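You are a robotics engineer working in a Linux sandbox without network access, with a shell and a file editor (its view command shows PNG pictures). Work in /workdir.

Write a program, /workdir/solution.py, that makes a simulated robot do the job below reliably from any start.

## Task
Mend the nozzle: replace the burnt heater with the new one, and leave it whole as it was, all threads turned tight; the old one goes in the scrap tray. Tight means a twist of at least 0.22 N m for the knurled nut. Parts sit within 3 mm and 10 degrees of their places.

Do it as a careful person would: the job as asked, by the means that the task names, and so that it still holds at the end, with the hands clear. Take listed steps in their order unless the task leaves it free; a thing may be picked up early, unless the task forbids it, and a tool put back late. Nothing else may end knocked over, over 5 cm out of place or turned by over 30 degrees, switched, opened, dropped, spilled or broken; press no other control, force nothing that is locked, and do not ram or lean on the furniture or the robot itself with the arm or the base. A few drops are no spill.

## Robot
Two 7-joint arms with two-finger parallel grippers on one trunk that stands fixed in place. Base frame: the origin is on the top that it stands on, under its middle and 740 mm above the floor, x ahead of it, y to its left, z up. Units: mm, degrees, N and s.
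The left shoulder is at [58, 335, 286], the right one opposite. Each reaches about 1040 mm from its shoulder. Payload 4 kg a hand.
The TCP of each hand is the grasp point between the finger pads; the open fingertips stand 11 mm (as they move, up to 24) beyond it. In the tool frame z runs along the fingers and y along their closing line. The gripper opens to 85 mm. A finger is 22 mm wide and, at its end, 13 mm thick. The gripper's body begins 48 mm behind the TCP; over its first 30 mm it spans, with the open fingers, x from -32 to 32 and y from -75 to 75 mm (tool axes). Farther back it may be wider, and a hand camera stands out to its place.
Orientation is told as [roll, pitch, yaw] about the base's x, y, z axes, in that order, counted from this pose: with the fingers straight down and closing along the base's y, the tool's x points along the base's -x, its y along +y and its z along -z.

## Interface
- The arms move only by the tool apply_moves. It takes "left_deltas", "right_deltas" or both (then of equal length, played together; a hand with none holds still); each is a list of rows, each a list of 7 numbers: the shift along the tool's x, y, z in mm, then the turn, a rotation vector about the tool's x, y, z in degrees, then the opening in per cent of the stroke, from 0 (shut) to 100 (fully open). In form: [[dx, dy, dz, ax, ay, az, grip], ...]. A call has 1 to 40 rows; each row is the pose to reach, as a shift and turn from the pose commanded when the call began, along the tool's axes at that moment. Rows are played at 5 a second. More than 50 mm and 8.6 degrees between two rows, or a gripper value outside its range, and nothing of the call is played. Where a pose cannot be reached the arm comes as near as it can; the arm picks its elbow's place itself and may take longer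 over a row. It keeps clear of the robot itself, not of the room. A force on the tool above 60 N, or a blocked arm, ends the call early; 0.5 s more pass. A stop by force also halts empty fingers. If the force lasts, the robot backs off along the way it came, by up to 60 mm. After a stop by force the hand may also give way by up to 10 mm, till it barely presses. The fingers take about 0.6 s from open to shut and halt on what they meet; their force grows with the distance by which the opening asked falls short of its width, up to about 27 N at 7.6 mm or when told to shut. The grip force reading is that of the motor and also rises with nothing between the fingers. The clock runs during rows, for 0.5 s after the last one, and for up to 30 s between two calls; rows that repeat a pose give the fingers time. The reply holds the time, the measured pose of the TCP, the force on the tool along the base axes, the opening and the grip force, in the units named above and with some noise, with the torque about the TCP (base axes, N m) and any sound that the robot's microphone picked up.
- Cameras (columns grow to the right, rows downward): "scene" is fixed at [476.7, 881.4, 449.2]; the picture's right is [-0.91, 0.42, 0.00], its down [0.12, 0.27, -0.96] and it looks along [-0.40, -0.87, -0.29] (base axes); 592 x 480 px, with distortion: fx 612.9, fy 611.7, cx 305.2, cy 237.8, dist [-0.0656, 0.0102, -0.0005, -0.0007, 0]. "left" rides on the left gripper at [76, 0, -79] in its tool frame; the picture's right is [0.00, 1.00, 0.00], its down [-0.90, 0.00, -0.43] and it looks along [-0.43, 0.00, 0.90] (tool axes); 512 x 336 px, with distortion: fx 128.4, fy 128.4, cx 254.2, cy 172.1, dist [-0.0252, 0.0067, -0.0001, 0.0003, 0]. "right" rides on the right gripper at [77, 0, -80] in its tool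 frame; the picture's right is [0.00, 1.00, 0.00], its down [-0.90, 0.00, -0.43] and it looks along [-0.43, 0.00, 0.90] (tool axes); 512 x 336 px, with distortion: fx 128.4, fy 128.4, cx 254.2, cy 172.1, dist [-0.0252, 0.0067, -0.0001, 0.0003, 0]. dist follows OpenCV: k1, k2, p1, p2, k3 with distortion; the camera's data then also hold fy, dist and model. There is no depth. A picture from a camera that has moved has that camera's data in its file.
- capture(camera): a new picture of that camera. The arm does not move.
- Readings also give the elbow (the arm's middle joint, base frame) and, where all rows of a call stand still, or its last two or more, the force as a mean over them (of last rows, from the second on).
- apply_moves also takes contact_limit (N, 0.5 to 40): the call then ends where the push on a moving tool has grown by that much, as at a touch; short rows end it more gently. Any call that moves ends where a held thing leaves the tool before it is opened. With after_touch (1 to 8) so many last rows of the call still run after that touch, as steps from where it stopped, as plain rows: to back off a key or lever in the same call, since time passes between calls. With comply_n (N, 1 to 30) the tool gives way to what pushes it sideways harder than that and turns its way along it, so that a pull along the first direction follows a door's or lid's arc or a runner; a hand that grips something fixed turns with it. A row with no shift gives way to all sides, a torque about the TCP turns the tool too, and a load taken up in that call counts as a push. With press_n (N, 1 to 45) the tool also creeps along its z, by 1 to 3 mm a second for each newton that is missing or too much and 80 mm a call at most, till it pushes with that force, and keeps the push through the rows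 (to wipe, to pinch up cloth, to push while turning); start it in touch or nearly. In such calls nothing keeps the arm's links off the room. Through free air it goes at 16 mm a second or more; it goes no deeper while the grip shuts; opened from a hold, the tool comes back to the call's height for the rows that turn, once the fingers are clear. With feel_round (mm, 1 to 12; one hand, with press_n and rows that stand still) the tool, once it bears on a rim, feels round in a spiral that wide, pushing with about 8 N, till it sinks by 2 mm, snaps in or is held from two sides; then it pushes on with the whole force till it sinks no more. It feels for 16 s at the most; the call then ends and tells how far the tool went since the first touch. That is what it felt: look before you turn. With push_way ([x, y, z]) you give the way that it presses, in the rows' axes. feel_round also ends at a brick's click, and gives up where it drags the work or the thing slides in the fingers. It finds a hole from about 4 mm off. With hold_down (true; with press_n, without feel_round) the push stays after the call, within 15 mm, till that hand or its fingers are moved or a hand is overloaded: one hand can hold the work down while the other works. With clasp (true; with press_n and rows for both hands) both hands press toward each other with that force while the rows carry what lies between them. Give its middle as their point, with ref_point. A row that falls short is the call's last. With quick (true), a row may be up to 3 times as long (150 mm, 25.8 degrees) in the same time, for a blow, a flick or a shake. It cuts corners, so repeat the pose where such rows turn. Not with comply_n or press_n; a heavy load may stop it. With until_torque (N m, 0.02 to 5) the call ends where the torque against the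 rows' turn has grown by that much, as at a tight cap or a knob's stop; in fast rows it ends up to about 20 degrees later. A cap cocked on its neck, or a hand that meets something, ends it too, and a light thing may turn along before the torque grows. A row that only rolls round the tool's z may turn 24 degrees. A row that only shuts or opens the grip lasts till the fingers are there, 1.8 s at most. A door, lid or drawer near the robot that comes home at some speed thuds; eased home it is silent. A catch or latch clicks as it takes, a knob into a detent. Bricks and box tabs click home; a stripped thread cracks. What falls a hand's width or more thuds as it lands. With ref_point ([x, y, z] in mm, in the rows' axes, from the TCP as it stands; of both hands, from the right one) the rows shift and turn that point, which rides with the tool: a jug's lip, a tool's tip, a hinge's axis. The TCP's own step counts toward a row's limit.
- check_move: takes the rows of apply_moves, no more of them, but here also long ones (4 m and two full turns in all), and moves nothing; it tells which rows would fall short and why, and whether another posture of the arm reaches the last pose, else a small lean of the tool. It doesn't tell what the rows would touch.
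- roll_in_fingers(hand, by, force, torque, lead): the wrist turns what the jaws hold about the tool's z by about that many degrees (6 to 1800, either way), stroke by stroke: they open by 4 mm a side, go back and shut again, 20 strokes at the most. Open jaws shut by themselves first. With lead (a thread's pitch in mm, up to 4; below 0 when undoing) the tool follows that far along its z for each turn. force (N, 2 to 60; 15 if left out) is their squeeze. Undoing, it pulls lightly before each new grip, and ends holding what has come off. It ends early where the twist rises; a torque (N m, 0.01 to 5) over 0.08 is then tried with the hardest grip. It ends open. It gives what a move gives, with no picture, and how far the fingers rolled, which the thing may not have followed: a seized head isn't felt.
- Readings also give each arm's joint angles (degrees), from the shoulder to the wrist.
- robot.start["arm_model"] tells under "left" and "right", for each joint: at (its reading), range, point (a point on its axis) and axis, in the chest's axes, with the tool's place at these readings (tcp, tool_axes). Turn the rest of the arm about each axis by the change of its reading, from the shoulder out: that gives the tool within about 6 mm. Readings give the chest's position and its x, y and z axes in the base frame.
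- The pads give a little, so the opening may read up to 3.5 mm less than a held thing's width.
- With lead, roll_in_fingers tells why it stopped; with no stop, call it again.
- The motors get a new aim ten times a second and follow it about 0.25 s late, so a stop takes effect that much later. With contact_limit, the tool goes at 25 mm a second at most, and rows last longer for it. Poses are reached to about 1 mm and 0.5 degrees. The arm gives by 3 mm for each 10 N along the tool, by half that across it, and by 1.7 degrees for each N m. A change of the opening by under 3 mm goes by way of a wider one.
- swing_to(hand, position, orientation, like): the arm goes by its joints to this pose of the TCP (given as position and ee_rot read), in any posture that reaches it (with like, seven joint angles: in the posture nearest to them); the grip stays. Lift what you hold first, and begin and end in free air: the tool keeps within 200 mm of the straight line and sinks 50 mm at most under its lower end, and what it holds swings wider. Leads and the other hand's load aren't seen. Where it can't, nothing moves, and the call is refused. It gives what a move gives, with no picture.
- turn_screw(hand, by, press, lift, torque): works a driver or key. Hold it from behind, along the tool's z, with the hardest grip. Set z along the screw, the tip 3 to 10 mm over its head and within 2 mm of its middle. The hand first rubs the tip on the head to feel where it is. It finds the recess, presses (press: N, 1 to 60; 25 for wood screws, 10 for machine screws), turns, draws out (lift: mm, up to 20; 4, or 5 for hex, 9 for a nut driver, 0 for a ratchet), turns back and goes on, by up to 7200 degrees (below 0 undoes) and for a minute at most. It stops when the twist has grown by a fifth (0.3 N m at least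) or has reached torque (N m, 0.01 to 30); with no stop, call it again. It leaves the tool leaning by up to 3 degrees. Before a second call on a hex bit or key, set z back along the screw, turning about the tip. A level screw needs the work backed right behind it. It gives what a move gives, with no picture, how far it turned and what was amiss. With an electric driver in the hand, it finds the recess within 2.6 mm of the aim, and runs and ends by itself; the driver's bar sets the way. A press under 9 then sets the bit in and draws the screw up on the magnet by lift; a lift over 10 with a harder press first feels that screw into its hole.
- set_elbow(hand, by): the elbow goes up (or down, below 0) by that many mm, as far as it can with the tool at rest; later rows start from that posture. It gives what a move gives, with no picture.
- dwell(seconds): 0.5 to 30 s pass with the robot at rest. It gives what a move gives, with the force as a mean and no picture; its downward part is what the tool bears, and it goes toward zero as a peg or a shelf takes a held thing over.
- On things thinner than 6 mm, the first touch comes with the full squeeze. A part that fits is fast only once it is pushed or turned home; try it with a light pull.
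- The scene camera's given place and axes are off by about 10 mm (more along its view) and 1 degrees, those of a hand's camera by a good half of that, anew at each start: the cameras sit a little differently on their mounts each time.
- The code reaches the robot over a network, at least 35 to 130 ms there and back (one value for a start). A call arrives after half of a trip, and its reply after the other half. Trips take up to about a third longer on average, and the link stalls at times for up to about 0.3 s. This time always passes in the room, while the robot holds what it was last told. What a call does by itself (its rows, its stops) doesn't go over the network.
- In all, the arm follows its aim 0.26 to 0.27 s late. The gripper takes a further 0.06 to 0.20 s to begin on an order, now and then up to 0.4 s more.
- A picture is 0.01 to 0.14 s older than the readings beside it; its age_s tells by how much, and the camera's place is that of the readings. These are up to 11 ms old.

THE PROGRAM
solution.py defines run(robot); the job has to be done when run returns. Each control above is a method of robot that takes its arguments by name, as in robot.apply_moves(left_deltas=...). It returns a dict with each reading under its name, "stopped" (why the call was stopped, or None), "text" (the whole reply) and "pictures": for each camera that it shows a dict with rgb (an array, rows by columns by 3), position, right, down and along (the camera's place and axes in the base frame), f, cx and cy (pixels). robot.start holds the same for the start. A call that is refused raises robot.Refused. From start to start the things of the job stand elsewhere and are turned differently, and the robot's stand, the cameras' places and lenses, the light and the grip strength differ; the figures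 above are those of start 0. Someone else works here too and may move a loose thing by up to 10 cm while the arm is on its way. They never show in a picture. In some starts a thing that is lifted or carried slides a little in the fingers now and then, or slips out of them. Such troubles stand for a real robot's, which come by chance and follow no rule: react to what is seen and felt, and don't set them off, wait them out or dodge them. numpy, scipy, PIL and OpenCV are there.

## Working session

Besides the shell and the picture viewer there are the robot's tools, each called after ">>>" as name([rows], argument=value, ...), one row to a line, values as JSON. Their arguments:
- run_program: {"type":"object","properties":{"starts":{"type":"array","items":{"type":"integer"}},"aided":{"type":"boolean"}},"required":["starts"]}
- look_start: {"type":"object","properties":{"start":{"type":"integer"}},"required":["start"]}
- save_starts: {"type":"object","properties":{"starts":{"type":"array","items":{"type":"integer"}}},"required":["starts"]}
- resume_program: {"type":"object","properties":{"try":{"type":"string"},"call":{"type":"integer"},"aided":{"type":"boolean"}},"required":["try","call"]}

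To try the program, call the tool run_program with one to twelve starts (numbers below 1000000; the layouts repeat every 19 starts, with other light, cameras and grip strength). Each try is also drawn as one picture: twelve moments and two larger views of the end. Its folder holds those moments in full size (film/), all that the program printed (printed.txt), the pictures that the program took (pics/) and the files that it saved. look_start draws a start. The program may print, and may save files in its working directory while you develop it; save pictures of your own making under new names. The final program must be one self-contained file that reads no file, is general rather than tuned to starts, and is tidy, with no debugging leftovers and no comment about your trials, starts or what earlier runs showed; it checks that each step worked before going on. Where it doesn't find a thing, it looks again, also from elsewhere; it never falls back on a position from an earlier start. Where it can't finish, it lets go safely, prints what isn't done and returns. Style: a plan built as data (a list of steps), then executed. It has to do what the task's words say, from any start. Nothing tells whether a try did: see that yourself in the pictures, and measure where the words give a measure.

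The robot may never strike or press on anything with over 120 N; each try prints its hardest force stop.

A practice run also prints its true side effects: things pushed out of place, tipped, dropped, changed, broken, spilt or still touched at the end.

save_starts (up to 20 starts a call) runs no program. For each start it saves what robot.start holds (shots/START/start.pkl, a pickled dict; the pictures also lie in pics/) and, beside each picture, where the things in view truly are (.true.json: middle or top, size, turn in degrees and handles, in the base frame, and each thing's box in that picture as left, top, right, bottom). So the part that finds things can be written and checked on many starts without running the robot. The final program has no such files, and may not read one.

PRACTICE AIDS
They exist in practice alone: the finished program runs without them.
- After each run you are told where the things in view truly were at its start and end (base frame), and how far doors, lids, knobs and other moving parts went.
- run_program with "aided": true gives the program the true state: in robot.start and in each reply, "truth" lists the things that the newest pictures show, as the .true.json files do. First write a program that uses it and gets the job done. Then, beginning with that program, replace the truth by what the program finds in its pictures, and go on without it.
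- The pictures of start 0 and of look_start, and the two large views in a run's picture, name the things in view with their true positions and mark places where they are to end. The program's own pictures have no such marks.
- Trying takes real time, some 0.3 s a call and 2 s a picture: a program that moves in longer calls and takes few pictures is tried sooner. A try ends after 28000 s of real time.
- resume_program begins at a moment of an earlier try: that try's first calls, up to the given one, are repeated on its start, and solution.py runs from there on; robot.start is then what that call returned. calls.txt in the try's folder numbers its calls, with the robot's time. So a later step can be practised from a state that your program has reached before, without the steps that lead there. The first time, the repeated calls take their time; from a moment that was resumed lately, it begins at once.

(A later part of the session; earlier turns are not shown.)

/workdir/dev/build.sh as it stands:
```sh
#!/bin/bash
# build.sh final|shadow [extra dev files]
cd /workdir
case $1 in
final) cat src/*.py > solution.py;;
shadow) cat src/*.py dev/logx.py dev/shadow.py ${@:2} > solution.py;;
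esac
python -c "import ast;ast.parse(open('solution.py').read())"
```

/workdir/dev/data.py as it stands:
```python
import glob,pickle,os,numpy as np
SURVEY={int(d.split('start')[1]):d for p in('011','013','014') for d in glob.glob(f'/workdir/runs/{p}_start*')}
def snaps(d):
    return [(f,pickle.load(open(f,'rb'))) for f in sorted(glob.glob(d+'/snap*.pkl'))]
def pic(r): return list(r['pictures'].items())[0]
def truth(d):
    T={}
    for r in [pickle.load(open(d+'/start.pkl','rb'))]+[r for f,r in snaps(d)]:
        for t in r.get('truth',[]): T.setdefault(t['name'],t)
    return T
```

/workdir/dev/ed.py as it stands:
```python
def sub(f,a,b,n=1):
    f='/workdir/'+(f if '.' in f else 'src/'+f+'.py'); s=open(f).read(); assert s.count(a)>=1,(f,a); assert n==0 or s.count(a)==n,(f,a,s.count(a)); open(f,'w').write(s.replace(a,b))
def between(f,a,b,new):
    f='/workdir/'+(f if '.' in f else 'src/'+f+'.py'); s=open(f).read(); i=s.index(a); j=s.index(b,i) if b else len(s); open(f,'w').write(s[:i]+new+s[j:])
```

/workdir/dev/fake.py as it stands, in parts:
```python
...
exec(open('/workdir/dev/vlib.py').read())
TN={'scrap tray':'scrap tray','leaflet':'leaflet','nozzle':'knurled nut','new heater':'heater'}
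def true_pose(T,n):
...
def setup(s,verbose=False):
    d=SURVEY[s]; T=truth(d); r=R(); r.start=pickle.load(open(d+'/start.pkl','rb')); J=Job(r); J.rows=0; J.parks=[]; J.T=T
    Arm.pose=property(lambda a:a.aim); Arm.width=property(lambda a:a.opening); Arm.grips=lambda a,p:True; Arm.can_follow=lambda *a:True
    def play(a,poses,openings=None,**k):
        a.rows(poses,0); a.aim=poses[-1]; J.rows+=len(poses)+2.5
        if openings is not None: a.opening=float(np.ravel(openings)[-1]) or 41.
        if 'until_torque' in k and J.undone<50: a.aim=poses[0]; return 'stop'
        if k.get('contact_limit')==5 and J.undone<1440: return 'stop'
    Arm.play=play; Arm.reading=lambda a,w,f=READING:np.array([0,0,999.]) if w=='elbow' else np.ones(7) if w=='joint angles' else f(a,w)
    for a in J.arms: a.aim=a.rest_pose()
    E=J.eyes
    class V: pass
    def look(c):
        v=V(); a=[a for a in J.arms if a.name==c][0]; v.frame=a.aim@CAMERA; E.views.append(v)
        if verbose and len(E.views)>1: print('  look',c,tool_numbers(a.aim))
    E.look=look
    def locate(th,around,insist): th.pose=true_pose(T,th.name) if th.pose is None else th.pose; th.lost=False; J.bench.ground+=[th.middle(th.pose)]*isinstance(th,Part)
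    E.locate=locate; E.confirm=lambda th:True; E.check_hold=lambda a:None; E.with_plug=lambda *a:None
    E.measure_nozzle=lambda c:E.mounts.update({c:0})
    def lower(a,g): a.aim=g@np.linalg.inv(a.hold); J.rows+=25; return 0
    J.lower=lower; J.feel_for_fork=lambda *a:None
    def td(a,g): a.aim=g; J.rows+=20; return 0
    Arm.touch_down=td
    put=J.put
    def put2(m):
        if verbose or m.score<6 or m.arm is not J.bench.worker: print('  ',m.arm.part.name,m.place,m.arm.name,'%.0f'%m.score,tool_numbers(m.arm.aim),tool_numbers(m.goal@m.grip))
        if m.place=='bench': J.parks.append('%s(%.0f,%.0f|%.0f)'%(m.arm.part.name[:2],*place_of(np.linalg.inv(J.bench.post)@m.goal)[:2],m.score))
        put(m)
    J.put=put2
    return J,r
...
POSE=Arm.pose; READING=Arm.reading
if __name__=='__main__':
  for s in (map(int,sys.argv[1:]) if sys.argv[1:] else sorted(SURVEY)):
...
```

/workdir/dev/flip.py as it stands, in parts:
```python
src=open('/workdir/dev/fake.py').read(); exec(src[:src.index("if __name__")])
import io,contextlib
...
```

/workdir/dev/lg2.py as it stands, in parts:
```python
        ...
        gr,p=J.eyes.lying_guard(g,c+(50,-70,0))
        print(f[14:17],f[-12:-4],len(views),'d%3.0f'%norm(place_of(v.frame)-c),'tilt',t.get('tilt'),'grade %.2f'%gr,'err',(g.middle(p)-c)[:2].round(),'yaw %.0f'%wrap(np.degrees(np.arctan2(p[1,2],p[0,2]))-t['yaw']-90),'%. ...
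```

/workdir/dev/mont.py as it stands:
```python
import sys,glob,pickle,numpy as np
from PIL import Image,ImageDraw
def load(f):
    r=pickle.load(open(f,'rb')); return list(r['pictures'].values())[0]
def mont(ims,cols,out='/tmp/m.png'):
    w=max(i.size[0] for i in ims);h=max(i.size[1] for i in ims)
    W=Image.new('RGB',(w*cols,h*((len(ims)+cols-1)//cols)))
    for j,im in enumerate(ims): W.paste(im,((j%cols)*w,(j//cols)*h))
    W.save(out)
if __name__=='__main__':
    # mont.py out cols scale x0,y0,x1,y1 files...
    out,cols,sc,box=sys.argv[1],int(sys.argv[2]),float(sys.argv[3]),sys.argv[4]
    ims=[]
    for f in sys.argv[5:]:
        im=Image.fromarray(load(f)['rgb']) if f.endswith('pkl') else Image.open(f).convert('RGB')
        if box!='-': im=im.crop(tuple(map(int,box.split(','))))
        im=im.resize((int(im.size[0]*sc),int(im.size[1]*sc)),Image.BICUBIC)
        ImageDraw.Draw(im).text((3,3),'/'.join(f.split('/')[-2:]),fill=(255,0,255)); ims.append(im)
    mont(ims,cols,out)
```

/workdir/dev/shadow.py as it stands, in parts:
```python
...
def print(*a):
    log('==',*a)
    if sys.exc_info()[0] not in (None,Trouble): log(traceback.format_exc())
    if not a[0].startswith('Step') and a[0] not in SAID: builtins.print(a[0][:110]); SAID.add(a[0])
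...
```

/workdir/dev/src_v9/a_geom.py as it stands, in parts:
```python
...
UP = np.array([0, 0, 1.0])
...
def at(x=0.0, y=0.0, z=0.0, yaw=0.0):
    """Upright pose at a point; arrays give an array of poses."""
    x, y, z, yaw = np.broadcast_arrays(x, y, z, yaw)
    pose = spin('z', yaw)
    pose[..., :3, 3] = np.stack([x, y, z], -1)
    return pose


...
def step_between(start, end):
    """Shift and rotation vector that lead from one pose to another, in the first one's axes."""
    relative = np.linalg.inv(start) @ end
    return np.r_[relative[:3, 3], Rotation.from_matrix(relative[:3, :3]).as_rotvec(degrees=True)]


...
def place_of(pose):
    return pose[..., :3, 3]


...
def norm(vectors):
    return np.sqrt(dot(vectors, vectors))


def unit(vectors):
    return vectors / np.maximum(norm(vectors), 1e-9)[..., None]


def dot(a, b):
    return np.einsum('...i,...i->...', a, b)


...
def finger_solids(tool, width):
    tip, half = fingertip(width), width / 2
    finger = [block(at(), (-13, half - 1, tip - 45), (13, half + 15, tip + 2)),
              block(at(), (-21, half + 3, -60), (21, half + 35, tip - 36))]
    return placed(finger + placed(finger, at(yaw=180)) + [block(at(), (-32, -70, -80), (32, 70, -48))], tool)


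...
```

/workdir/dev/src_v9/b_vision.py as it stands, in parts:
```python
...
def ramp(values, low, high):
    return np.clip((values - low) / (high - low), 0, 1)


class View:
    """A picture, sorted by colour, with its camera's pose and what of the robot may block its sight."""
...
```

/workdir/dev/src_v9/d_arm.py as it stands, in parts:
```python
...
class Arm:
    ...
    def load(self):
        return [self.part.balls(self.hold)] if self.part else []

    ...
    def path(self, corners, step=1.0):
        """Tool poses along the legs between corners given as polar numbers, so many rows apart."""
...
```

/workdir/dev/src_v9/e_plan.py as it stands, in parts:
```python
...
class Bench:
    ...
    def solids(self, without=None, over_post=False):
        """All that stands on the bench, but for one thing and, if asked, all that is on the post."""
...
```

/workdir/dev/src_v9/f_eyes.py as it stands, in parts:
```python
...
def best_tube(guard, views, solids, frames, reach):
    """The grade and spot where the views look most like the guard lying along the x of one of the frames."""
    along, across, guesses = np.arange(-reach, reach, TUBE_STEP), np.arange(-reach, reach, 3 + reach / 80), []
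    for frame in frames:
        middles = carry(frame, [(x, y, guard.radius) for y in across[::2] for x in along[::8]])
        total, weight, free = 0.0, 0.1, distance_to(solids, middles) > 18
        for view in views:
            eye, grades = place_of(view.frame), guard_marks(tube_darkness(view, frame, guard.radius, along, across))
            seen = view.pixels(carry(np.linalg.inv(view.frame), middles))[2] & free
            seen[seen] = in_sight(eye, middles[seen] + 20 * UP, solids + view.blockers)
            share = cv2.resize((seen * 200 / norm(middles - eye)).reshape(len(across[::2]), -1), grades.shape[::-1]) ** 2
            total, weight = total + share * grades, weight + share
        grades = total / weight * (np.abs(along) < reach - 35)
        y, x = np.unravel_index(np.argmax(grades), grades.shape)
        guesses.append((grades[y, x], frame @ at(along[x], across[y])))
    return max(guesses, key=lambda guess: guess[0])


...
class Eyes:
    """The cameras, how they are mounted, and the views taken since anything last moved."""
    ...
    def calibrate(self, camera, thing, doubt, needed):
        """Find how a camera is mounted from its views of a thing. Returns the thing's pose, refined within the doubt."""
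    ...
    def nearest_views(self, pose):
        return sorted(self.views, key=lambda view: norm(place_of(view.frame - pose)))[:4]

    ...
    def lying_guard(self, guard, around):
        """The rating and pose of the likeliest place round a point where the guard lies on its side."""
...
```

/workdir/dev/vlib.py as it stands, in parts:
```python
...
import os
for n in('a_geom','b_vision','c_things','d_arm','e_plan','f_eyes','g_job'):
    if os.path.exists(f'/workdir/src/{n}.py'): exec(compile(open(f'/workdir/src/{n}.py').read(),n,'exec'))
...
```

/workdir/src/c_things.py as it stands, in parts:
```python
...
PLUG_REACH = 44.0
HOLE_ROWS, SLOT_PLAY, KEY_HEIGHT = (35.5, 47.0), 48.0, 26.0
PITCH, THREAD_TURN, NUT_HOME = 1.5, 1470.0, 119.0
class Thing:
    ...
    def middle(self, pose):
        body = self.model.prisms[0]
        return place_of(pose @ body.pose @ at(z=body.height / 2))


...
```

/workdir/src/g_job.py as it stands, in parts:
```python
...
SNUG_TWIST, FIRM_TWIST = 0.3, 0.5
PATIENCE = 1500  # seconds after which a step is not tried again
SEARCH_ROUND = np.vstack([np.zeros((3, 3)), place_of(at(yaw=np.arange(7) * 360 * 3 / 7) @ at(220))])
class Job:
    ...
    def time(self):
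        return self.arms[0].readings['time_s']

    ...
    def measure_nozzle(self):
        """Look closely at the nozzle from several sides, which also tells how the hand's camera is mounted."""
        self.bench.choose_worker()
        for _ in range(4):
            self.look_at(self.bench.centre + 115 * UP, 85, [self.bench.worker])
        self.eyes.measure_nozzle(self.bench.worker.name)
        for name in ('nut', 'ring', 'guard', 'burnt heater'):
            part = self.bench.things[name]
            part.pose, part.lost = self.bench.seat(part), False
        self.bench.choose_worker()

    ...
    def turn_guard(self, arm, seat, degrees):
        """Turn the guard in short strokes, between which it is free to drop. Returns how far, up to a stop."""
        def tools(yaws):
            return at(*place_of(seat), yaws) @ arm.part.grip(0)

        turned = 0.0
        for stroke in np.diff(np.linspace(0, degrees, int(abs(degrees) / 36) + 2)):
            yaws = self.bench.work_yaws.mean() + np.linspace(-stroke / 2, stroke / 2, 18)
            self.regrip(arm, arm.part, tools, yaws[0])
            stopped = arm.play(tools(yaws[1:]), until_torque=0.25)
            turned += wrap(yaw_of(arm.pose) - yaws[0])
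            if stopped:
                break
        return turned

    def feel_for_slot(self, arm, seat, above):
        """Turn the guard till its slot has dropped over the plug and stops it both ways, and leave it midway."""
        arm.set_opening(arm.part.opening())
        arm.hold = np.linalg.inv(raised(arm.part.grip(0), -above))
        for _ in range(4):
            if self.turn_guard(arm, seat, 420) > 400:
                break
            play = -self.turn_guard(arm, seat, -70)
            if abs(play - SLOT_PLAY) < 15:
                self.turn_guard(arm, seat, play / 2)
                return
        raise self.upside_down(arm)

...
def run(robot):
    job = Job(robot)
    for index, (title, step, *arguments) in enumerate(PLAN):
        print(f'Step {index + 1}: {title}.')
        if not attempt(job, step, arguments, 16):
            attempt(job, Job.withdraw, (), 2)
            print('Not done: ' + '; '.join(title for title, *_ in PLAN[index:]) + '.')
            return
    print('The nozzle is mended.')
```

```bash
cd /workdir; for s in 250 247; do sed -n '/Step 10/,$p' runs/054_start$s/log.txt | grep -E "TRIAL|END|turn_guard|lower|==|STOP" | sed -E 's/ +/ /g; s/ q\[[^]]*\]//' | cut -c1-170; done
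```

```text
== Step 10: t-60.
TRIAL -60 guard [170.0, -250.0, 80.0] yaw -0 tilt 0 heater 0
 #115 apply l t279/351 p[170.3 -250.2 126.1] r[0.1 0.0 170.0] F[0.6 0.6 -0.5] T0.00 w51.4 STOP 22: touch 
lower guard above 17.2 7.6s
 #122 apply l t302/384 p[170.6 -248.7 110.1] r[-0.4 0.2 -169.0] F[0.3 1.5 0.4] T0.00 w51.6 STOP 6: the torque grew by the amount asked 
turn_guard 420 -> 78.6 guard [169.0, -249.0, 80.0] yaw 16 tilt 0 heater 2 32.4s
 #125 apply l t309/396 p[169.9 -251.5 109.2] r[-0.2 -0.1 -173.7] F[0.1 0.1 -0.3] T-0.02 w51.6 STOP 17: the torque grew by the amount asked 
turn_guard -70 -> -31.2 guard [171.0, -251.0, 80.0] yaw -16 tilt 0 heater -2 11.8s
 #128 apply l t317/406 p[169.6 -249.2 109.0] r[-0.3 0.1 -144.3] F[0.1 0.1 0.2] T-0.17 w50.7 STOP 17: the torque grew by the amount asked 
turn_guard 420 -> 33.2 guard [170.0, -249.0, 80.0] yaw 17 tilt 0 heater 2 10.0s
 #133 apply l t328/424 p[170.5 -251.1 109.0] r[0.0 -0.2 -145.1] F[0.7 0.1 1.0] T0.01 w51.0 STOP 4: the torque grew by the amount asked 
turn_guard -70 -> -36.8 guard [170.0, -251.0, 80.0] yaw -16 tilt 0 heater -2 17.6s
turn_guard 18 -> 18.2 guard [169.0, -252.0, 80.0] yaw 3 tilt 0 heater -2 9.8s
END -60 guard [169.0, -252.0, 80.0] yaw 3 tilt 0 heater -2
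== Step 11: t12.
TRIAL 12 guard [169.0, -252.0, 80.0] yaw 3 tilt 0 heater -2
 #152 apply l t359/463 p[169.1 -251.5 126.9] r[0.0 -0.1 -154.1] F[1.3 0.7 0.1] T-0.01 w50.4 STOP 22: touch 
lower guard above 18.2 6.6s
 #175 apply l t444/596 p[169.6 -249.5 109.0] r[-0.3 0.3 -161.3] F[0.2 0.8 0.4] T-0.03 w52.1 STOP 9: the torque grew by the amount asked 
turn_guard 420 -> 364.0 guard [169.0, -249.0, 80.0] yaw 16 tilt 1 heater 2 132.0s
 #178 apply l t451/606 p[170.2 -251.0 109.4] r[0.1 -0.1 -173.9] F[-0.5 0.6 0.5] T0.00 w51.4 STOP 17: the torque grew by the amount asked 
turn_guard -70 -> -31.4 guard [171.0, -251.0, 80.0] yaw -16 tilt 0 heater -2 10.3s
 #181 apply l t458/616 p[169.3 -249.0 109.1] r[-0.1 0.1 -144.8] F[0.2 0.9 -0.4] T-0.11 w51.1 STOP 17: the torque grew by the amount asked 
turn_guard 420 -> 32.7 guard [170.0, -249.0, 80.0] yaw 17 tilt 0 heater 2 10.4s
 #184 apply l t465/629 p[170.1 -251.1 109.0] r[0.0 -0.1 -175.5] F[-0.3 -0.3 -0.3] T0.04 w51.1 STOP 17: the torque grew by the amount asked 
turn_guard -70 -> -33.0 guard [171.0, -251.0, 80.0] yaw -16 tilt 0 heater -2 12.4s
 #187 apply l t472/640 p[169.3 -249.2 109.1] r[-0.1 0.1 -143.6] F[-0.1 0.9 0.1] T-0.21 w50.7 STOP 17: the torque grew by the amount asked 
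turn_guard 420 -> 33.9 guard [170.0, -248.0, 80.0] yaw 18 tilt 0 heater 2 11.2s
 #190 apply l t479/651 p[169.9 -251.2 109.4] r[-0.2 0.0 -173.9] F[1.0 -0.1 0.4] T-0.04 w51.2 STOP 17: the torque grew by the amount asked 
turn_guard -70 -> -31.4 guard [171.0, -251.0, 80.0] yaw -15 tilt 0 heater -2 11.1s
 #193 apply l t486/662 p[168.9 -249.4 109.1] r[-0.1 0.2 -145.4] F[0.7 0.4 -0.3] T-0.12 w50.6 STOP 17: the torque grew by the amount asked 
turn_guard 420 -> 32.1 guard [170.0, -249.0, 80.0] yaw 17 tilt 0 heater 2 11.6s
 #196 apply l t492/674 p[170.6 -251.6 108.8] r[0.0 0.0 -175.8] F[-0.5 -0.3 0.6] T0.00 w51.4 STOP 17: the torque grew by the amount asked 
turn_guard -70 -> -33.3 guard [170.0, -252.0, 80.0] yaw -17 tilt 0 heater -2 11.0s
turn_guard 17 -> 16.5 guard [170.0, -251.0, 80.0] yaw 1 tilt 0 heater -2 9.5s
END 12 guard [170.0, -251.0, 80.0] yaw 1 tilt 0 heater -2
== Step 12: t-27.
TRIAL -27 guard [170.0, -251.0, 80.0] yaw 1 tilt 0 heater -2
 #215 apply l t523/713 p[170.9 -250.8 125.5] r[0.2 0.1 -173.4] F[0.1 -0.1 -1.6] T-0.02 w52.1 STOP 22: touch 
lower guard above 16.4 7.0s
 #220 apply l t536/731 p[169.0 -248.6 109.9] r[-0.3 0.2 -165.5] F[0.8 0.3 0.6] T-0.05 w52.0 STOP 8: the torque grew by the amount asked 
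turn_guard 420 -> 47.1 guard [170.0, -249.0, 80.0] yaw 17 tilt 0 heater 2 17.7s
 #223 apply l t543/742 p[170.5 -251.0 109.2] r[0.1 -0.2 -173.2] F[0.3 -0.5 0.6] T-0.01 w51.8 STOP 17: the torque grew by the amount asked 
turn_guard -70 -> -30.7 guard [171.0, -251.0, 80.0] yaw -15 tilt 0 heater -2 11.0s
 #226 apply l t550/752 p[168.8 -249.3 109.3] r[-0.2 0.0 -145.6] F[-0.4 -0.3 0.2] T-0.22 w50.6 STOP 17: the torque grew by the amount asked 
turn_guard 420 -> 31.9 guard [170.0, -249.0, 80.0] yaw 17 tilt 0 heater 2 10.3s
 #231 apply l t562/770 p[170.8 -251.1 109.5] r[0.1 0.0 -143.8] F[0.5 0.1 0.3] T-0.01 w51.4 STOP 3: the torque grew by the amount asked 
turn_guard -70 -> -35.9 guard [170.0, -252.0, 80.0] yaw -17 tilt 0 heater -3 17.7s
turn_guard 18 -> 17.7 guard [170.0, -251.0, 80.0] yaw 2 tilt 0 heater -2 9.1s
END -27 guard [170.0, -251.0, 80.0] yaw 2 tilt 0 heater -2
== Step 13: t60.
TRIAL 60 guard [170.0, -251.0, 80.0] yaw 2 tilt 0 heater -2
 #250 apply l t594/813 p[169.5 -251.2 126.6] r[0.0 -0.2 -130.2] F[1.4 -1.7 1.5] T0.03 w50.8 STOP 22: touch 
lower guard above 17.8 6.9s
 #271 apply l t672/932 p[170.1 -248.4 108.6] r[-0.2 0.0 -170.1] F[1.2 0.8 0.0] T-0.18 w51.4 STOP 5: the torque grew by the amount asked 
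turn_guard 420 -> 320.4 guard [169.0, -249.0, 80.0] yaw 17 tilt 0 heater 2 117.8s
 #274 apply l t679/941 p[170.3 -251.2 109.2] r[0.0 -0.1 -173.7] F[0.1 0.7 0.3] T0.00 w51.4 STOP 17: the torque grew by the amount asked 
turn_guard -70 -> -31.2 guard [171.0, -251.0, 80.0] yaw -16 tilt 0 heater -2 9.3s
 #277 apply l t686/950 p[168.9 -249.3 108.9] r[-0.2 0.0 -144.9] F[-0.2 1.5 -0.2] T-0.14 w50.8 STOP 17: the torque grew by the amount asked 
turn_guard 420 -> 32.6 guard [170.0, -248.0, 80.0] yaw 17 tilt 0 heater 2 8.7s
 #280 apply l t693/959 p[170.3 -251.3 108.8] r[-0.1 -0.1 -175.4] F[0.0 -0.3 0.0] T-0.01 w51.2 STOP 17: the torque grew by the amount asked 
turn_guard -70 -> -32.9 guard [171.0, -251.0, 80.0] yaw -16 tilt 0 heater -2 9.4s
 #283 apply l t700/968 p[169.7 -248.8 108.8] r[-0.2 -0.1 -143.8] F[-0.2 1.6 1.0] T-0.18 w51.1 STOP 17: the torque grew by the amount asked 
turn_guard 420 -> 33.7 guard [170.0, -248.0, 80.0] yaw 18 tilt 0 heater 2 8.9s
 #286 apply l t707/977 p[170.0 -251.3 109.1] r[-0.2 -0.1 -175.1] F[1.4 -0.3 -0.2] T-0.01 w51.2 STOP 17: the torque grew by the amount asked 
turn_guard -70 -> -32.6 guard [170.0, -251.0, 80.0] yaw -16 tilt 0 heater -2 9.1s
 #289 apply l t714/989 p[169.8 -248.9 108.9] r[-0.2 0.1 -143.8] F[0.0 1.1 -0.7] T-0.20 w51.1 STOP 17: the torque grew by the amount asked 
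turn_guard 420 -> 33.7 guard [170.0, -249.0, 80.0] yaw 18 tilt 0 heater 2 11.6s
 #292 apply l t721/1000 p[169.8 -251.6 109.7] r[0.0 -0.3 -176.6] F[-0.2 -1.0 0.8] T0.10 w51.3 STOP 17: the torque grew by the amount asked 
turn_guard -70 -> -34.1 guard [170.0, -252.0, 80.0] yaw -17 tilt 0 heater -3 11.1s
turn_guard 17 -> 17.1 guard [170.0, -250.0, 80.0] yaw 2 tilt 0 heater -2 10.5s
END 60 guard [170.0, -250.0, 80.0] yaw 2 tilt 0 heater -2
== Step 14: w.
== The nozzle is mended.
== Step 10: t-60.
TRIAL -60 guard [80.0, 100.0, 80.0] yaw -0 tilt 0 heater 0
 #94 apply r t248/343 p[78.7 99.6 126.8] r[0.0 0.0 -129.9] F[-1.0 0.5 0.8] T-0.03 w51.3 STOP 22: touch 
lower guard above 18.0 7.2s
 #101 apply r t271/377 p[79.8 98.6 108.9] r[0.0 -0.2 -102.5] F[0.2 -0.1 0.1] T-0.07 w52.0 STOP 9: the torque grew by the amount asked 
turn_guard 420 -> 85.0 guard [80.0, 98.0, 80.0] yaw 17 tilt 0 heater 2 33.6s
 #106 apply r t283/393 p[79.9 100.6 109.6] r[-0.1 0.0 -86.9] F[-0.8 0.1 -0.6] T0.01 w51.0 STOP 4: the torque grew by the amount asked 
turn_guard -70 -> -39.0 guard [80.0, 102.0, 80.0] yaw -16 tilt 0 heater -3 16.2s
turn_guard 20 -> 19.5 guard [80.0, 102.0, 80.0] yaw 3 tilt 0 heater -2 10.5s
END -60 guard [80.0, 102.0, 80.0] yaw 3 tilt 0 heater -2
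== Step 11: t12.
TRIAL 12 guard [80.0, 102.0, 80.0] yaw 3 tilt 0 heater -2
 #125 apply r t314/432 p[79.7 100.3 126.3] r[0.0 -1.4 -93.8] F[-0.2 0.0 0.0] T-0.02 w50.8 STOP 22: touch 
lower guard above 16.1 5.2s
 #148 apply r t397/550 p[80.4 98.2 108.6] r[0.1 -0.4 -100.9] F[-1.0 0.0 -0.2] T-0.05 w52.0 STOP 10: the torque grew by the amount asked 
turn_guard 420 -> 367.2 guard [80.0, 99.0, 80.0] yaw 17 tilt 0 heater 2 118.0s
 #153 apply r t408/567 p[79.3 100.7 109.5] r[0.1 0.0 -85.0] F[0.0 -0.7 0.4] T0.01 w51.0 STOP 3: the torque grew by the amount asked 
turn_guard -70 -> -37.2 guard [79.0, 101.0, 80.0] yaw -16 tilt 0 heater -2 16.6s
turn_guard 19 -> 18.6 guard [79.0, 101.0, 80.0] yaw 3 tilt 0 heater -2 8.6s
END 12 guard [79.0, 101.0, 80.0] yaw 3 tilt 0 heater -2
== Step 12: t-27.
TRIAL -27 guard [79.0, 101.0, 80.0] yaw 3 tilt 0 heater -2
 #172 apply r t440/611 p[80.7 100.5 125.9] r[0.0 -0.1 -113.5] F[-1.4 0.0 0.8] T0.02 w52.2 STOP 22: touch 
lower guard above 15.4 7.1s
 #177 apply r t453/629 p[80.3 99.3 110.4] r[0.2 -0.4 -107.0] F[-0.5 -1.6 0.0] T-0.20 w52.1 STOP 7: the torque grew by the amount asked 
turn_guard 420 -> 45.5 guard [80.0, 99.0, 80.0] yaw 17 tilt 1 heater 2 17.8s
 #182 apply r t466/649 p[80.0 100.6 109.4] r[0.0 0.0 -91.5] F[0.6 0.4 0.4] T0.15 w50.4 STOP 6: the torque grew by the amount asked 
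turn_guard -70 -> -43.6 guard [80.0, 102.0, 80.0] yaw -17 tilt 0 heater -3 19.7s
turn_guard 22 -> 21.4 guard [80.0, 102.0, 80.0] yaw 5 tilt 0 heater -2 11.9s
END -27 guard [80.0, 102.0, 80.0] yaw 5 tilt 0 heater -2
== Step 13: t60.
TRIAL 60 guard [80.0, 102.0, 80.0] yaw 5 tilt 0 heater -2
 #201 apply r t498/694 p[79.5 99.2 127.3] r[0.1 -0.1 -70.5] F[-0.6 -0.8 0.0] T-0.02 w50.4 STOP 22: touch 
lower guard above 17.2 7.5s
 #220 apply r t568/800 p[79.7 100.3 108.3] r[0.3 0.0 -87.6] F[0.4 -2.3 -0.2] T-0.16 w50.2 STOP 16: the torque grew by the amount asked 
turn_guard 420 -> 307.2 guard [80.0, 98.0, 80.0] yaw 17 tilt 0 heater 2 104.5s
 #225 apply r t579/816 p[79.4 102.0 109.5] r[0.2 -0.1 -85.0] F[-0.4 0.1 0.0] T0.02 w51.2 STOP 3: the torque grew by the amount asked 
turn_guard -70 -> -37.3 guard [79.0, 101.0, 80.0] yaw -16 tilt 0 heater -2 15.6s
turn_guard 19 -> 18.3 guard [80.0, 101.0, 80.0] yaw 2 tilt 0 heater -2 11.3s
END 60 guard [80.0, 101.0, 80.0] yaw 2 tilt 0 heater -2
== Step 14: w.
== The nozzle is mended.
```

```bash
cd /workdir && export OMP_NUM_THREADS=1 && cat > dev/t.py <<'EOF'
exec(open('/workdir/dev/ed.py').read())
sub('g_job',"int(abs(degrees) / 36) + 2","int(abs(degrees) / 18) + 2")
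sub('g_job',"np.linspace(-stroke / 2, stroke / 2, 18)","np.linspace(-stroke / 2, stroke / 2, 10)")
sub('g_job',"""            play = -self.turn_guard(arm, seat, -70)
            if abs(play - SLOT_PLAY) < 15:
                self.turn_guard(arm, seat, play / 2)
""","""            if 0.6 < -self.turn_guard(arm, seat, -70) / SLOT_PLAY < 1.7:
                self.turn_guard(arm, seat, SLOT_PLAY / 2)
""")
sub('c_things',"(35.5, 47.0), 48.0, 26.0","(35.5, 47.0), 33.0, 26.0")
EOF
python dev/t.py
cat > dev/g249.py <<'EOF'
src=open('/workdir/dev/fake.py').read(); exec(src[:src.index("if __name__")])
import json,glob
np.set_printoptions(precision=2)
D='/workdir/runs/053_start249/pics/'
J,r=setup(2); B=J.bench; E=Eyes(r,B); T=B.things
def put_(n,p,place=None):
    T[n].pose,T[n].lost=p,False
    if place: T[n].place=place
put_('nozzle',at(170,-250,0,180)); put_('scrap tray',at(150,30,0,-93)); put_('leaflet',at(387,-261,0,-89)@at(0,-96.5,0))
def view(k,w=65):
    f=glob.glob(D+'%03d_*.png'%k)[0]; cam=f.split('_')[-1][:-4]; p=json.load(open(f[:-3]+'json')); p['rgb']=np.array(Image.open(f).convert('RGB'))
    v=View(cam,p,E.mounts.get(cam,np.eye(4)),[]); v.k=k
    if cam!='scene':
        C=at(76,0,-79); C[:3,:3]=np.array([[0,1,0],[-.902,0,-.431],[-.431,0,.902]]).T
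        v.blockers=finger_solids(v.frame@np.linalg.inv(C),w)
    return v
if os.path.exists('/tmp/m249.pkl'): E.mounts=pickle.load(open('/tmp/m249.pkl','rb'))
else:
    E.views=[view(k) for k in (23,27,31,34,39,43)]; print(place_of(E.calibrate('left',T['nozzle'],(1,1,0,0,0,1),.3))); pickle.dump(E.mounts,open('/tmp/m249.pkl','wb'))
put_('nut',at(170,-130),'bench'); put_('ring',at(86,-142),'bench'); put_('burnt heater',at(150,31,4,180),'tray'); put_('new heater',at(170,-250,50,180),'post')
g=T['guard']; g.place='bench'; g.lost=True
def grade_at(views,spot): return best_tube(g,views,B.solids(g),spot@at(yaw=np.arange(-24,25,4)),60)
if __name__=='__main__':
    E.views=[view(k) for k in (382,385)]; gr,P=E.lying_guard(g,np.array([230,-100,0])); print(gr,g.middle(P),P[:3,2])
    spot=at(*g.middle(P)[:2],0,np.degrees(np.arctan2(P[1,2],P[0,2])))
    ks=(302,306,311,315,318,322,325,329,332,336,339,343,346,350,353,357,360,367,382,385)
    for k in ks:
        v=view(k); a,s=grade_at([v],spot); d=place_of(np.linalg.inv(spot)@v.frame)-26*UP
        print(k,'dist %.0f along %.2f'%(norm(d),unit(d)[0]),'grade %.2f'%(1.2*a),step_between(spot,s)[[0,1,5]])
    E.views=[]
    for k in ks[2:12]:
        E.views.append(view(k)); t=time.time(); gr,Q=E.lying_guard(g,g.middle(P)); print(k,'%.2f'%gr,g.middle(Q),Q[:3,2],[v.k for v in E.nearest_views(Q)],'%.0fs'%(time.time()-t),flush=True)
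EOF
timeout 500 python dev/g249.py
```

```text
[ 169.51 -250.65   -0.  ]
0.91593179281387 [ 237.59 -102.41   26.  ] [-0.81 -0.59  0.  ]
302 dist 184 along 0.49 grade 1.08 [-0.55 -3.75  0.  ]
306 dist 148 along 0.84 grade 0.51 [ 0.9  -0.06 -4.  ]
311 dist 132 along 0.93 grade 0.12 [ 28.42  41.53 -20.  ]
315 dist 309 along 0.04 grade 0.57 [ -1.33 -11.18  -4.  ]
318 dist 337 along -0.64 grade 0.12 [-16.44 -40.2   -4.  ]
322 dist 309 along 0.20 grade 0.97 [-0.54  0.08 -8.  ]
325 dist 265 along -0.44 grade 0.12 [ -1.18   4.08 -12.  ]
329 dist 325 along 0.50 grade 0.69 [-0.54  0.08 -8.  ]
332 dist 260 along 0.44 grade 0.87 [  1.02   7.45 -12.  ]
336 dist 427 along -0.39 grade 0.41 [-2.  0.  0.]
339 dist 395 along 0.32 grade 0.41 [-0.02  3.79 -8.  ]
343 dist 388 along -0.58 grade 0.23 [ 1.16  3.68 -4.  ]
346 dist 289 along 0.13 grade 1.00 [-0.55 -7.5   0.  ]
350 dist 320 along -0.31 grade 0.63 [-0.29  3.78 -4.  ]
353 dist 319 along -0.21 grade 0.38 [-0.55  0.04 -4.  ]
357 dist 307 along 0.13 grade 0.88 [-1.07 -7.44 -4.  ]
360 dist 265 along -0.44 grade 0.27 [ -1.43   8.84 -24.  ]
367 dist 242 along 0.35 grade 1.01 [-0.54  0.08 -8.  ]
382 dist 197 along 0.33 grade 0.99 [-0.55 -7.5   0.  ]
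385 dist 183 along 0.16 grade 1.11 [ 0.5  7.5 -8. ]
311 0.08 [145.54 -29.21  30.  ] [-0.21 -0.98  0.  ] [311] 2s
315 0.07 [140.05 -28.5   30.  ] [-0.23 -0.97  0.  ] [311, 315] 4s
318 0.12 [ 220.36 -144.68   26.  ] [-0.98 -0.21  0.  ] [311, 315, 318] 4s
322 0.21 [ 238.84 -101.45   26.  ] [-0.86 -0.5   0.  ] [311, 315, 322, 318] 5s
325 0.22 [231.77 -92.93  26.  ] [-0.86 -0.51  0.  ] [311, 325, 322, 315] 4s
329 0.22 [ 239.   -101.58   26.  ] [-0.87 -0.5   0.  ] [311, 325, 315, 318] 4s
332 0.26 [ 239.37 -102.24   26.  ] [-0.88 -0.48  0.  ] [311, 325, 332, 315] 4s
336 0.24 [ 239.36 -102.16   26.  ] [-0.87 -0.48  0.  ] [311, 325, 332, 315] 4s
339 0.23 [ 238.94 -101.64   26.  ] [-0.87 -0.5   0.  ] [311, 325, 332, 315] 5s
343 0.20 [ 239.35 -102.08   26.  ] [-0.87 -0.49  0.  ] [311, 325, 332, 315] 5s
```

```bash
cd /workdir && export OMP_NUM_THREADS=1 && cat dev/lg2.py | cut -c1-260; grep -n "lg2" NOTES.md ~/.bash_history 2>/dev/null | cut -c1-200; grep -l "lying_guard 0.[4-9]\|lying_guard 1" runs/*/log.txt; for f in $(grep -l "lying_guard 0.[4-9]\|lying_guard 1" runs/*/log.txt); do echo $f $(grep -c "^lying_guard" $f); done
```

```text
# lying-guard detector on recorded sequences
exec(open('/workdir/dev/vlib.py').read())
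import glob
for spec in sys.argv[1:]:
    d,a,b=spec.split(':'); d=glob.glob('/workdir/runs/'+d+'*')[0]; views=[]
    for f in sorted(glob.glob(d+"/snap*.pkl"))[int(a):int(b)]:
        r=pickle.load(open(f,'rb')); v=tagview(r)
        if r['tag']['fresh']: views=[]
        views=views[-13:]+[v]; t=r['known']['heat guard']
        if v.camera=='scene' or r['tag']['hold'] or r['tag']['things']['guard'][0]=='post': continue
        J=job_at(d,r); J.eyes.views=views; g=J.bench.things['guard']; c=np.array(t['centre']); t0=time.time()
        gr,p=J.eyes.lying_guard(g,c+(50,-70,0))
        print(f[14:17],f[-12:-4],len(views),'d%3.0f'%norm(place_of(v.frame)-c),'tilt',t.get('tilt'),'grade %.2f'%gr,'err',(g.middle(p)-c)[:2].round(),'yaw %.0f'%wrap(np.degrees(np.arctan2(p[1,2],p[0,2]))-t['yaw']-90),'%.1fs'%(time.time()-t0),flush=True)
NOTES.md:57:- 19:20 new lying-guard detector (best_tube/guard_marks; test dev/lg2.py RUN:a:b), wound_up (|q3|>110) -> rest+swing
runs/034_start205/log.txt
runs/036_start205/log.txt
runs/037_start205/log.txt
runs/034_start205/log.txt 15
runs/036_start205/log.txt 70
runs/037_start205/log.txt 28
```

```bash
cd /workdir && export OMP_NUM_THREADS=1 && ls runs/03[467]_start205 | grep -c snap; for d in 034 036 037; do ls runs/${d}_start205 | grep -c snap; done; sed -i 's/^for n in(.a_geom/SRC=os.environ.get("SRC","src")\n&/; s#f./workdir/src/{n}.py.#f"/workdir/{SRC}/{n}.py"#g' dev/vlib.py && sed -n 5,9p dev/vlib.py && cat > dev/t.py <<'EOF'
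exec(open('/workdir/dev/ed.py').read())
sub('f_eyes',"""            share = cv2.resize((seen * 200 / norm(middles - eye)).reshape(len(across[::2]), -1), grades.shape[::-1]) ** 2
""","""            side_on = ramp(np.abs(dot(unit(middles - eye), frame[:3, 0])), 0.97, 0.65)
            share = (seen * side_on * 200 / norm(middles - eye)).reshape(len(across[::2]), -1)
            share = cv2.resize(share, grades.shape[::-1]) ** 2
""")
sub('g_job',"PATIENCE = 1500","PATIENCE = 2500")
sub('g_job',"arguments, 16)","arguments, 24)")
EOF
python dev/t.py; (SRC=dev/src_v9 timeout 400 python dev/lg2.py 034:0:14 037:0:30 036:0:20 > /tmp/f1.txt 2>&1 & timeout 400 python dev/lg2.py 034:0:14 037:0:30 036:0:20 > /tmp/f2.txt 2>&1; wait); paste <(cut -c1-85 /tmp/f1.txt) <(sed 's/.*grade/grade/' /tmp/f2.txt); timeout 150 python dev/g249.py | tail -10
```

```text
162
15
82
65
import os
SRC=os.environ.get("SRC","src")
for n in('a_geom','b_vision','c_things','d_arm','e_plan','f_eyes','g_job'):
    if os.path.exists(f"/workdir/{SRC}/{n}.py"): exec(compile(open(f"/workdir/{SRC}/{n}.py").read(),n,'exec'))
np.set_printoptions(suppress=True,precision=2,linewidth=200)
034 000_left 1 d241 tilt 0 grade 0.12 err [ 74. -44.] yaw 75 2.9s	grade 0.12 err [ 74. -44.] yaw 75 2.9s
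034 001_left 2 d200 tilt 0 grade 0.04 err [-62.  27.] yaw 69 4.9s	grade 0.04 err [-62.  27.] yaw 69 4.9s
034 002_left 1 d346 tilt 75 grade 0.01 err [-205. -201.] yaw 83 1.7s	grade 0.01 err [-205. -201.] yaw 83 1.6s
034 003_left 2 d391 tilt 75 grade 0.24 err [57. 14.] yaw 94 4.4s	grade 0.24 err [57. 14.] yaw 94 4.3s
034 004_left 3 d374 tilt 75 grade 0.45 err [ 2. -7.] yaw -21 5.3s	grade 0.60 err [ 2. -7.] yaw -21 5.4s
034 005_left 4 d266 tilt 75 grade 0.25 err [-12.  -5.] yaw -15 5.1s	grade 0.30 err [-12.  -5.] yaw -15 5.1s
034 006_left 5 d190 tilt 75 grade 0.51 err [11. -7.] yaw -7 5.6s	grade 0.51 err [11. -7.] yaw -7 5.6s
034 07_right 1 d154 tilt 75 grade 0.35 err [46. 86.] yaw -81 2.8s	grade 0.35 err [46. 86.] yaw -81 2.9s
034 008_left 2 d175 tilt 75 grade 0.44 err [12. -8.] yaw -18 4.7s	grade 0.81 err [12. -8.] yaw -18 4.8s
034 009_left 3 d312 tilt 75 grade 0.39 err [ 9. -8.] yaw -17 4.9s	grade 0.67 err [ 9. -8.] yaw -17 4.9s
034 010_left 4 d306 tilt 75 grade 0.34 err [10. -9.] yaw -16 6.7s	grade 0.54 err [10. -9.] yaw -16 6.5s
034 011_left 5 d280 tilt 75 grade 0.41 err [12. -8.] yaw -18 6.1s	grade 0.63 err [12. -8.] yaw -18 6.0s
034 12_right 1 d167 tilt 75 grade 0.05 err [62. 70.] yaw -0 2.7s	grade 0.05 err [62. 70.] yaw -0 2.7s
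034 013_left 2 d186 tilt 75 grade 0.47 err [13. -9.] yaw -15 4.6s	grade 0.67 err [13. -9.] yaw -15 4.7s
037 000_left 1 d241 tilt 0 grade 0.12 err [ 74. -44.] yaw 75 2.4s	grade 0.12 err [ 74. -44.] yaw 75 2.5s
037 001_left 2 d200 tilt 0 grade 0.09 err [-63.  31.] yaw 65 4.4s	grade 0.09 err [-63.  31.] yaw 65 4.8s
037 002_left 1 d237 tilt 0 grade 0.03 err [88. 51.] yaw -56 2.0s	grade 0.03 err [88. 51.] yaw -56 2.2s
037 003_left 2 d300 tilt 0 grade 0.09 err [152. 155.] yaw -158 4.4s	grade 0.09 err [152. 155.] yaw -158 4.8s
037 004_left 3 d199 tilt 0 grade 0.05 err [-47.  -3.] yaw -67 4.9s	grade 0.07 err [159. 137.] yaw -156 5.2s
037 005_left 1 d292 tilt 90 grade 0.21 err [-18. -13.] yaw 143 2.7s	grade 0.21 err [-18. -13.] yaw 143 2.6s
037 006_left 2 d315 tilt 90 grade 0.91 err [-3.  6.] yaw 171 5.8s	grade 0.91 err [-3.  6.] yaw 171 5.8s
037 007_left 3 d199 tilt 90 grade 1.02 err [0. 0.] yaw 178 5.8s	grade 1.02 err [0. 0.] yaw 178 6.1s
037 008_left 1 d196 tilt 90 grade 1.00 err [-1. -1.] yaw 180 3.0s	grade 1.00 err [-1. -1.] yaw 180 2.9s
037 010_left 1 d198 tilt 90 grade 0.78 err [-1.  2.] yaw 178 2.5s	grade 0.78 err [-1.  2.] yaw 178 2.5s
037 011_left 2 d198 tilt 90 grade 0.48 err [1. 1.] yaw 179 4.5s	grade 0.48 err [1. 1.] yaw 179 5.0s
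037 012_left 1 d196 tilt 90 grade 1.05 err [4. 3.] yaw 178 2.6s	grade 1.05 err [4. 3.] yaw 178 2.5s
037 014_left 1 d157 tilt 0 grade 0.13 err [56. 58.] yaw 42 2.7s	grade 0.13 err [56. 58.] yaw 42 2.6s
037 015_left 2 d197 tilt 0 grade 0.14 err [103. 119.] yaw -29 6.1s	grade 0.14 err [103. 119.] yaw -29 6.3s
037 016_left 1 d173 tilt 0 grade 0.39 err [ 92. -25.] yaw 58 3.1s	grade 0.39 err [ 92. -25.] yaw 58 3.3s
037 017_left 1 d305 tilt 90 grade 0.08 err [-99. -81.] yaw 156 2.6s	grade 0.08 err [-99. -81.] yaw 156 2.5s
037 018_left 2 d248 tilt 90 grade 1.04 err [1. 5.] yaw 179 4.8s	grade 1.04 err [1. 5.] yaw 179 4.8s
037 019_left 3 d200 tilt 90 grade 0.61 err [0. 0.] yaw -180 5.2s	grade 0.61 err [0. 0.] yaw -180 5.2s
037 020_left 1 d198 tilt 90 grade 1.09 err [-0. -1.] yaw -180 1.8s	grade 1.09 err [-0. -1.] yaw -180 1.8s
037 022_left 1 d196 tilt 90 grade 1.09 err [0. 1.] yaw 179 2.6s	grade 1.09 err [0. 1.] yaw 179 2.5s
037 024_left 2 d196 tilt 90 grade 0.93 err [1. 2.] yaw -178 5.8s	grade 0.93 err [1. 2.] yaw -178 5.8s
037 025_left 3 d200 tilt 90 grade 0.59 err [4. 7.] yaw -179 6.1s	grade 0.59 err [4. 7.] yaw -179 5.9s
037 26_right 1 d173 tilt 90 grade 0.67 err [-0.  1.] yaw -175 2.9s	grade 0.63 err [-0.  1.] yaw -175 2.7s
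037 28_right 1 d180 tilt 90 grade 0.19 err [42. 13.] yaw -106 2.3s	grade 0.19 err [42. 13.] yaw -106 2.4s
037 029_left 2 d197 tilt 90 grade 0.59 err [-2.  1.] yaw 177 4.5s	grade 0.67 err [-2.  1.] yaw 178 4.7s
036 000_left 1 d240 tilt 0 grade 0.09 err [  90. -173.] yaw -177 2.4s	grade 0.09 err [  90. -173.] yaw -177 2.6s
036 001_left 2 d197 tilt 0 grade 0.05 err [  92. -185.] yaw 179 5.1s	grade 0.05 err [  92. -185.] yaw 179 5.1s
036 002_left 1 d285 tilt 90 grade 1.00 err [-4.  9.] yaw -0 3.6s	grade 1.00 err [-4.  9.] yaw -0 3.6s
036 003_left 2 d200 tilt 90 grade 0.90 err [2. 1.] yaw 1 7.5s	grade 0.90 err [2. 1.] yaw 1 7.5s
036 004_left 3 d340 tilt 90 grade 0.88 err [1. 1.] yaw 0 8.2s	grade 0.88 err [1. 1.] yaw 0 8.0s
036 005_left 4 d318 tilt 90 grade 0.83 err [1. 2.] yaw -0 8.2s	grade 0.83 err [1. 2.] yaw -0 8.2s
036 006_left 5 d366 tilt 90 grade 0.82 err [1. 2.] yaw -0 8.3s	grade 0.82 err [1. 2.] yaw -0 8.1s
036 007_left 6 d425 tilt 90 grade 0.77 err [1. 2.] yaw -0 7.5s	grade 0.77 err [1. 2.] yaw -0 7.4s
036 08_right 7 d399 tilt 90 grade 0.03 err [   2. -334.] yaw 123 7.7s	grade 0.03 err [   2. -334.] yaw 123 7.6s
036 009_left 8 d452 tilt 90 grade 0.03 err [   2. -334.] yaw 123 8.5s	grade 0.03 err [   2. -334.] yaw 123 8.2s
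036 10_right 9 d474 tilt 90 grade 0.01 err [96.  0.] yaw -112 8.2s	grade 0.01 err [96.  0.] yaw -112 8.0s
036 011_left 10 d353 tilt 90 grade 0.77 err [1. 2.] yaw -0 7.6s	grade 0.77 err [1. 2.] yaw -0 7.3s
036 12_right 11 d511 tilt 90 grade 0.77 err [1. 2.] yaw -0 7.4s	grade 0.77 err [1. 2.] yaw -0 7.4s
036 013_left 12 d318 tilt 90 grade 0.75 err [2. 1.] yaw 0 8.0s	grade 0.75 err [2. 1.] yaw 0 7.8s
036 014_left 13 d320 tilt 90 grade 0.86 err [2. 1.] yaw 0 7.9s	grade 0.86 err [2. 1.] yaw 0 7.7s
036 015_left 14 d308 tilt 90 grade 0.75 err [2. 2.] yaw -1 7.7s	grade 0.75 err [2. 2.] yaw -1 7.7s
036 016_left 14 d349 tilt 90 grade 0.79 err [2. 2.] yaw -1 7.9s	grade 0.79 err [2. 2.] yaw -1 7.7s
036 017_left 14 d388 tilt 90 grade 0.69 err [0. 0.] yaw 0 7.6s	grade 0.69 err [0. 0.] yaw 0 7.4s
036 018_left 14 d322 tilt 90 grade 0.70 err [0. 0.] yaw 0 8.1s	grade 0.70 err [0. 0.] yaw 0 7.5s
036 019_left 14 d200 tilt 90 grade 0.82 err [0. 0.] yaw -0 7.8s	grade 0.82 err [0. 0.] yaw -0 7.9s
311 0.13 [327.55 -16.37  26.  ] [ 0.38 -0.93  0.  ] [311] 2s
315 0.55 [229.68 -86.66  26.  ] [-0.88 -0.48  0.  ] [311, 315] 4s
318 0.33 [230.02 -86.56  26.  ] [-0.88 -0.47  0.  ] [311, 318, 315] 5s
322 0.55 [ 238.84 -101.45   26.  ] [-0.86 -0.5   0.  ] [311, 315, 322, 318] 5s
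325 0.70 [231.77 -92.93  26.  ] [-0.86 -0.51  0.  ] [311, 325, 322, 315] 4s
329 0.69 [ 239.   -101.58   26.  ] [-0.87 -0.5   0.  ] [311, 325, 315, 318] 4s
332 0.60 [ 239.37 -102.24   26.  ] [-0.88 -0.48  0.  ] [311, 325, 332, 315] 5s
336 0.55 [ 239.36 -102.16   26.  ] [-0.87 -0.48  0.  ] [311, 325, 332, 315] 5s
339 0.58 [ 238.94 -101.64   26.  ] [-0.87 -0.5   0.  ] [311, 325, 332, 315] 5s
343 0.46 [ 239.35 -102.08   26.  ] [-0.87 -0.49  0.  ] [311, 325, 332, 315] 5s
```

```bash
cd /workdir && export OMP_NUM_THREADS=1 && sed -i 's/J.feel_for_fork=lambda \*a:None/J.feel_for_fork=J.feel_for_slot=lambda *a:None/' dev/fake.py && bash dev/build.sh final && awk 'length>125' solution.py; timeout 100 python dev/fake.py 0 | tail -1; cat > dev/tidy.py <<'EOF'
import ast,re,collections
s=open('/workdir/solution.py').read(); t=ast.parse(s)
names=[n.name for n in ast.walk(t) if isinstance(n,(ast.FunctionDef,ast.ClassDef))]
for n in t.body:
    if isinstance(n,ast.Assign):
        names+=[x.id for tg in n.targets for x in ast.walk(tg) if isinstance(x,ast.Name)]
    if isinstance(n,(ast.Import,ast.ImportFrom)): names+=[a.asname or a.name for a in n.names]
print('unused',[n for n in set(names) if len(re.findall(r'\b'+n+r'\b',s))<2],len(s.splitlines()))
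EOF
python dev/tidy.py; diff dev/final_v2.py solution.py; cp solution.py dev/final_v3.py
```

```text
0 right [130. 390.] [ 80. 100.] rows 1993.0 3s nu(-108,96|27) ri(60,96|16) gu(48,-120|12)
unused [] 1717
450c450
< HOLE_ROWS, SLOT_PLAY, KEY_HEIGHT = (35.5, 47.0), 24.0, 26.0
---
> HOLE_ROWS, SLOT_PLAY, KEY_HEIGHT = (35.5, 47.0), 33.0, 26.0
1102c1102,1104
<             share = cv2.resize((seen * 200 / norm(middles - eye)).reshape(len(across[::2]), -1), grades.shape[::-1]) ** 2
---
>             side_on = ramp(np.abs(dot(unit(middles - eye), frame[:3, 0])), 0.97, 0.65)
>             share = (seen * side_on * 200 / norm(middles - eye)).reshape(len(across[::2]), -1)
>             share = cv2.resize(share, grades.shape[::-1]) ** 2
1279c1281
< PATIENCE = 1500  # seconds after which a step is not tried again
---
> PATIENCE = 2500  # seconds after which a step is not tried again
1532,1533c1534,1535
<         elif above > part.leeway:
<             self.feel_for_slot(arm, seat)
---
>         elif part.key == 'slot':
>             self.feel_for_slot(arm, seat, above)
1552,1560c1554,1577
<     def feel_for_slot(self, arm, seat):
<         """Turn the guard, stroke by stroke, till its slot has dropped over the plug, and leave the plug midway in it."""
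<         guard, (first, last) = arm.part, self.stroke_yaws()
<         height, stroke = (arm.pose @ arm.hold)[2, 3], min(last - first, 100)
<         for _ in range(int(400 / stroke) + 1):
<             self.regrip(arm, guard, lambda yaws: at(*place_of(seat)[:2], height, yaws) @ guard.grip(0), first)
<             arm.hold = np.linalg.inv(guard.grip(0))
<             if self.turn_to_stop(arm, seat, stroke) and (arm.pose @ arm.hold)[2, 3] < height - 8:
<                 self.turn_to_stop(arm, seat, -SLOT_PLAY)
---
>     def turn_guard(self, arm, seat, degrees):
>         """Turn the guard in short strokes, between which it is free to drop. Returns how far, up to a stop."""
>         def tools(yaws):
>             return at(*place_of(seat), yaws) @ arm.part.grip(0)
> 
>         turned = 0.0
>         for stroke in np.diff(np.linspace(0, degrees, int(abs(degrees) / 18) + 2)):
>             yaws = self.bench.work_yaws.mean() + np.linspace(-stroke / 2, stroke / 2, 10)
>             self.regrip(arm, arm.part, tools, yaws[0])
>             stopped = arm.play(tools(yaws[1:]), until_torque=0.25)
>             turned += wrap(yaw_of(arm.pose) - yaws[0])
>             if stopped:
>                 break
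>         return turned
> 
>     def feel_for_slot(self, arm, seat, above):
>         """Turn the guard till its slot has dropped over the plug and stops it both ways, and leave it midway."""
>         arm.set_opening(arm.part.opening())
>         arm.hold = np.linalg.inv(raised(arm.part.grip(0), -above))
>         for _ in range(4):
>             if self.turn_guard(arm, seat, 420) > 400:
>                 break
>             if 0.6 < -self.turn_guard(arm, seat, -70) / SLOT_PLAY < 1.7:
>                 self.turn_guard(arm, seat, SLOT_PLAY / 2)
1696c1713
<         if not attempt(job, step, arguments, 16):
---
>         if not attempt(job, step, arguments, 24):
```

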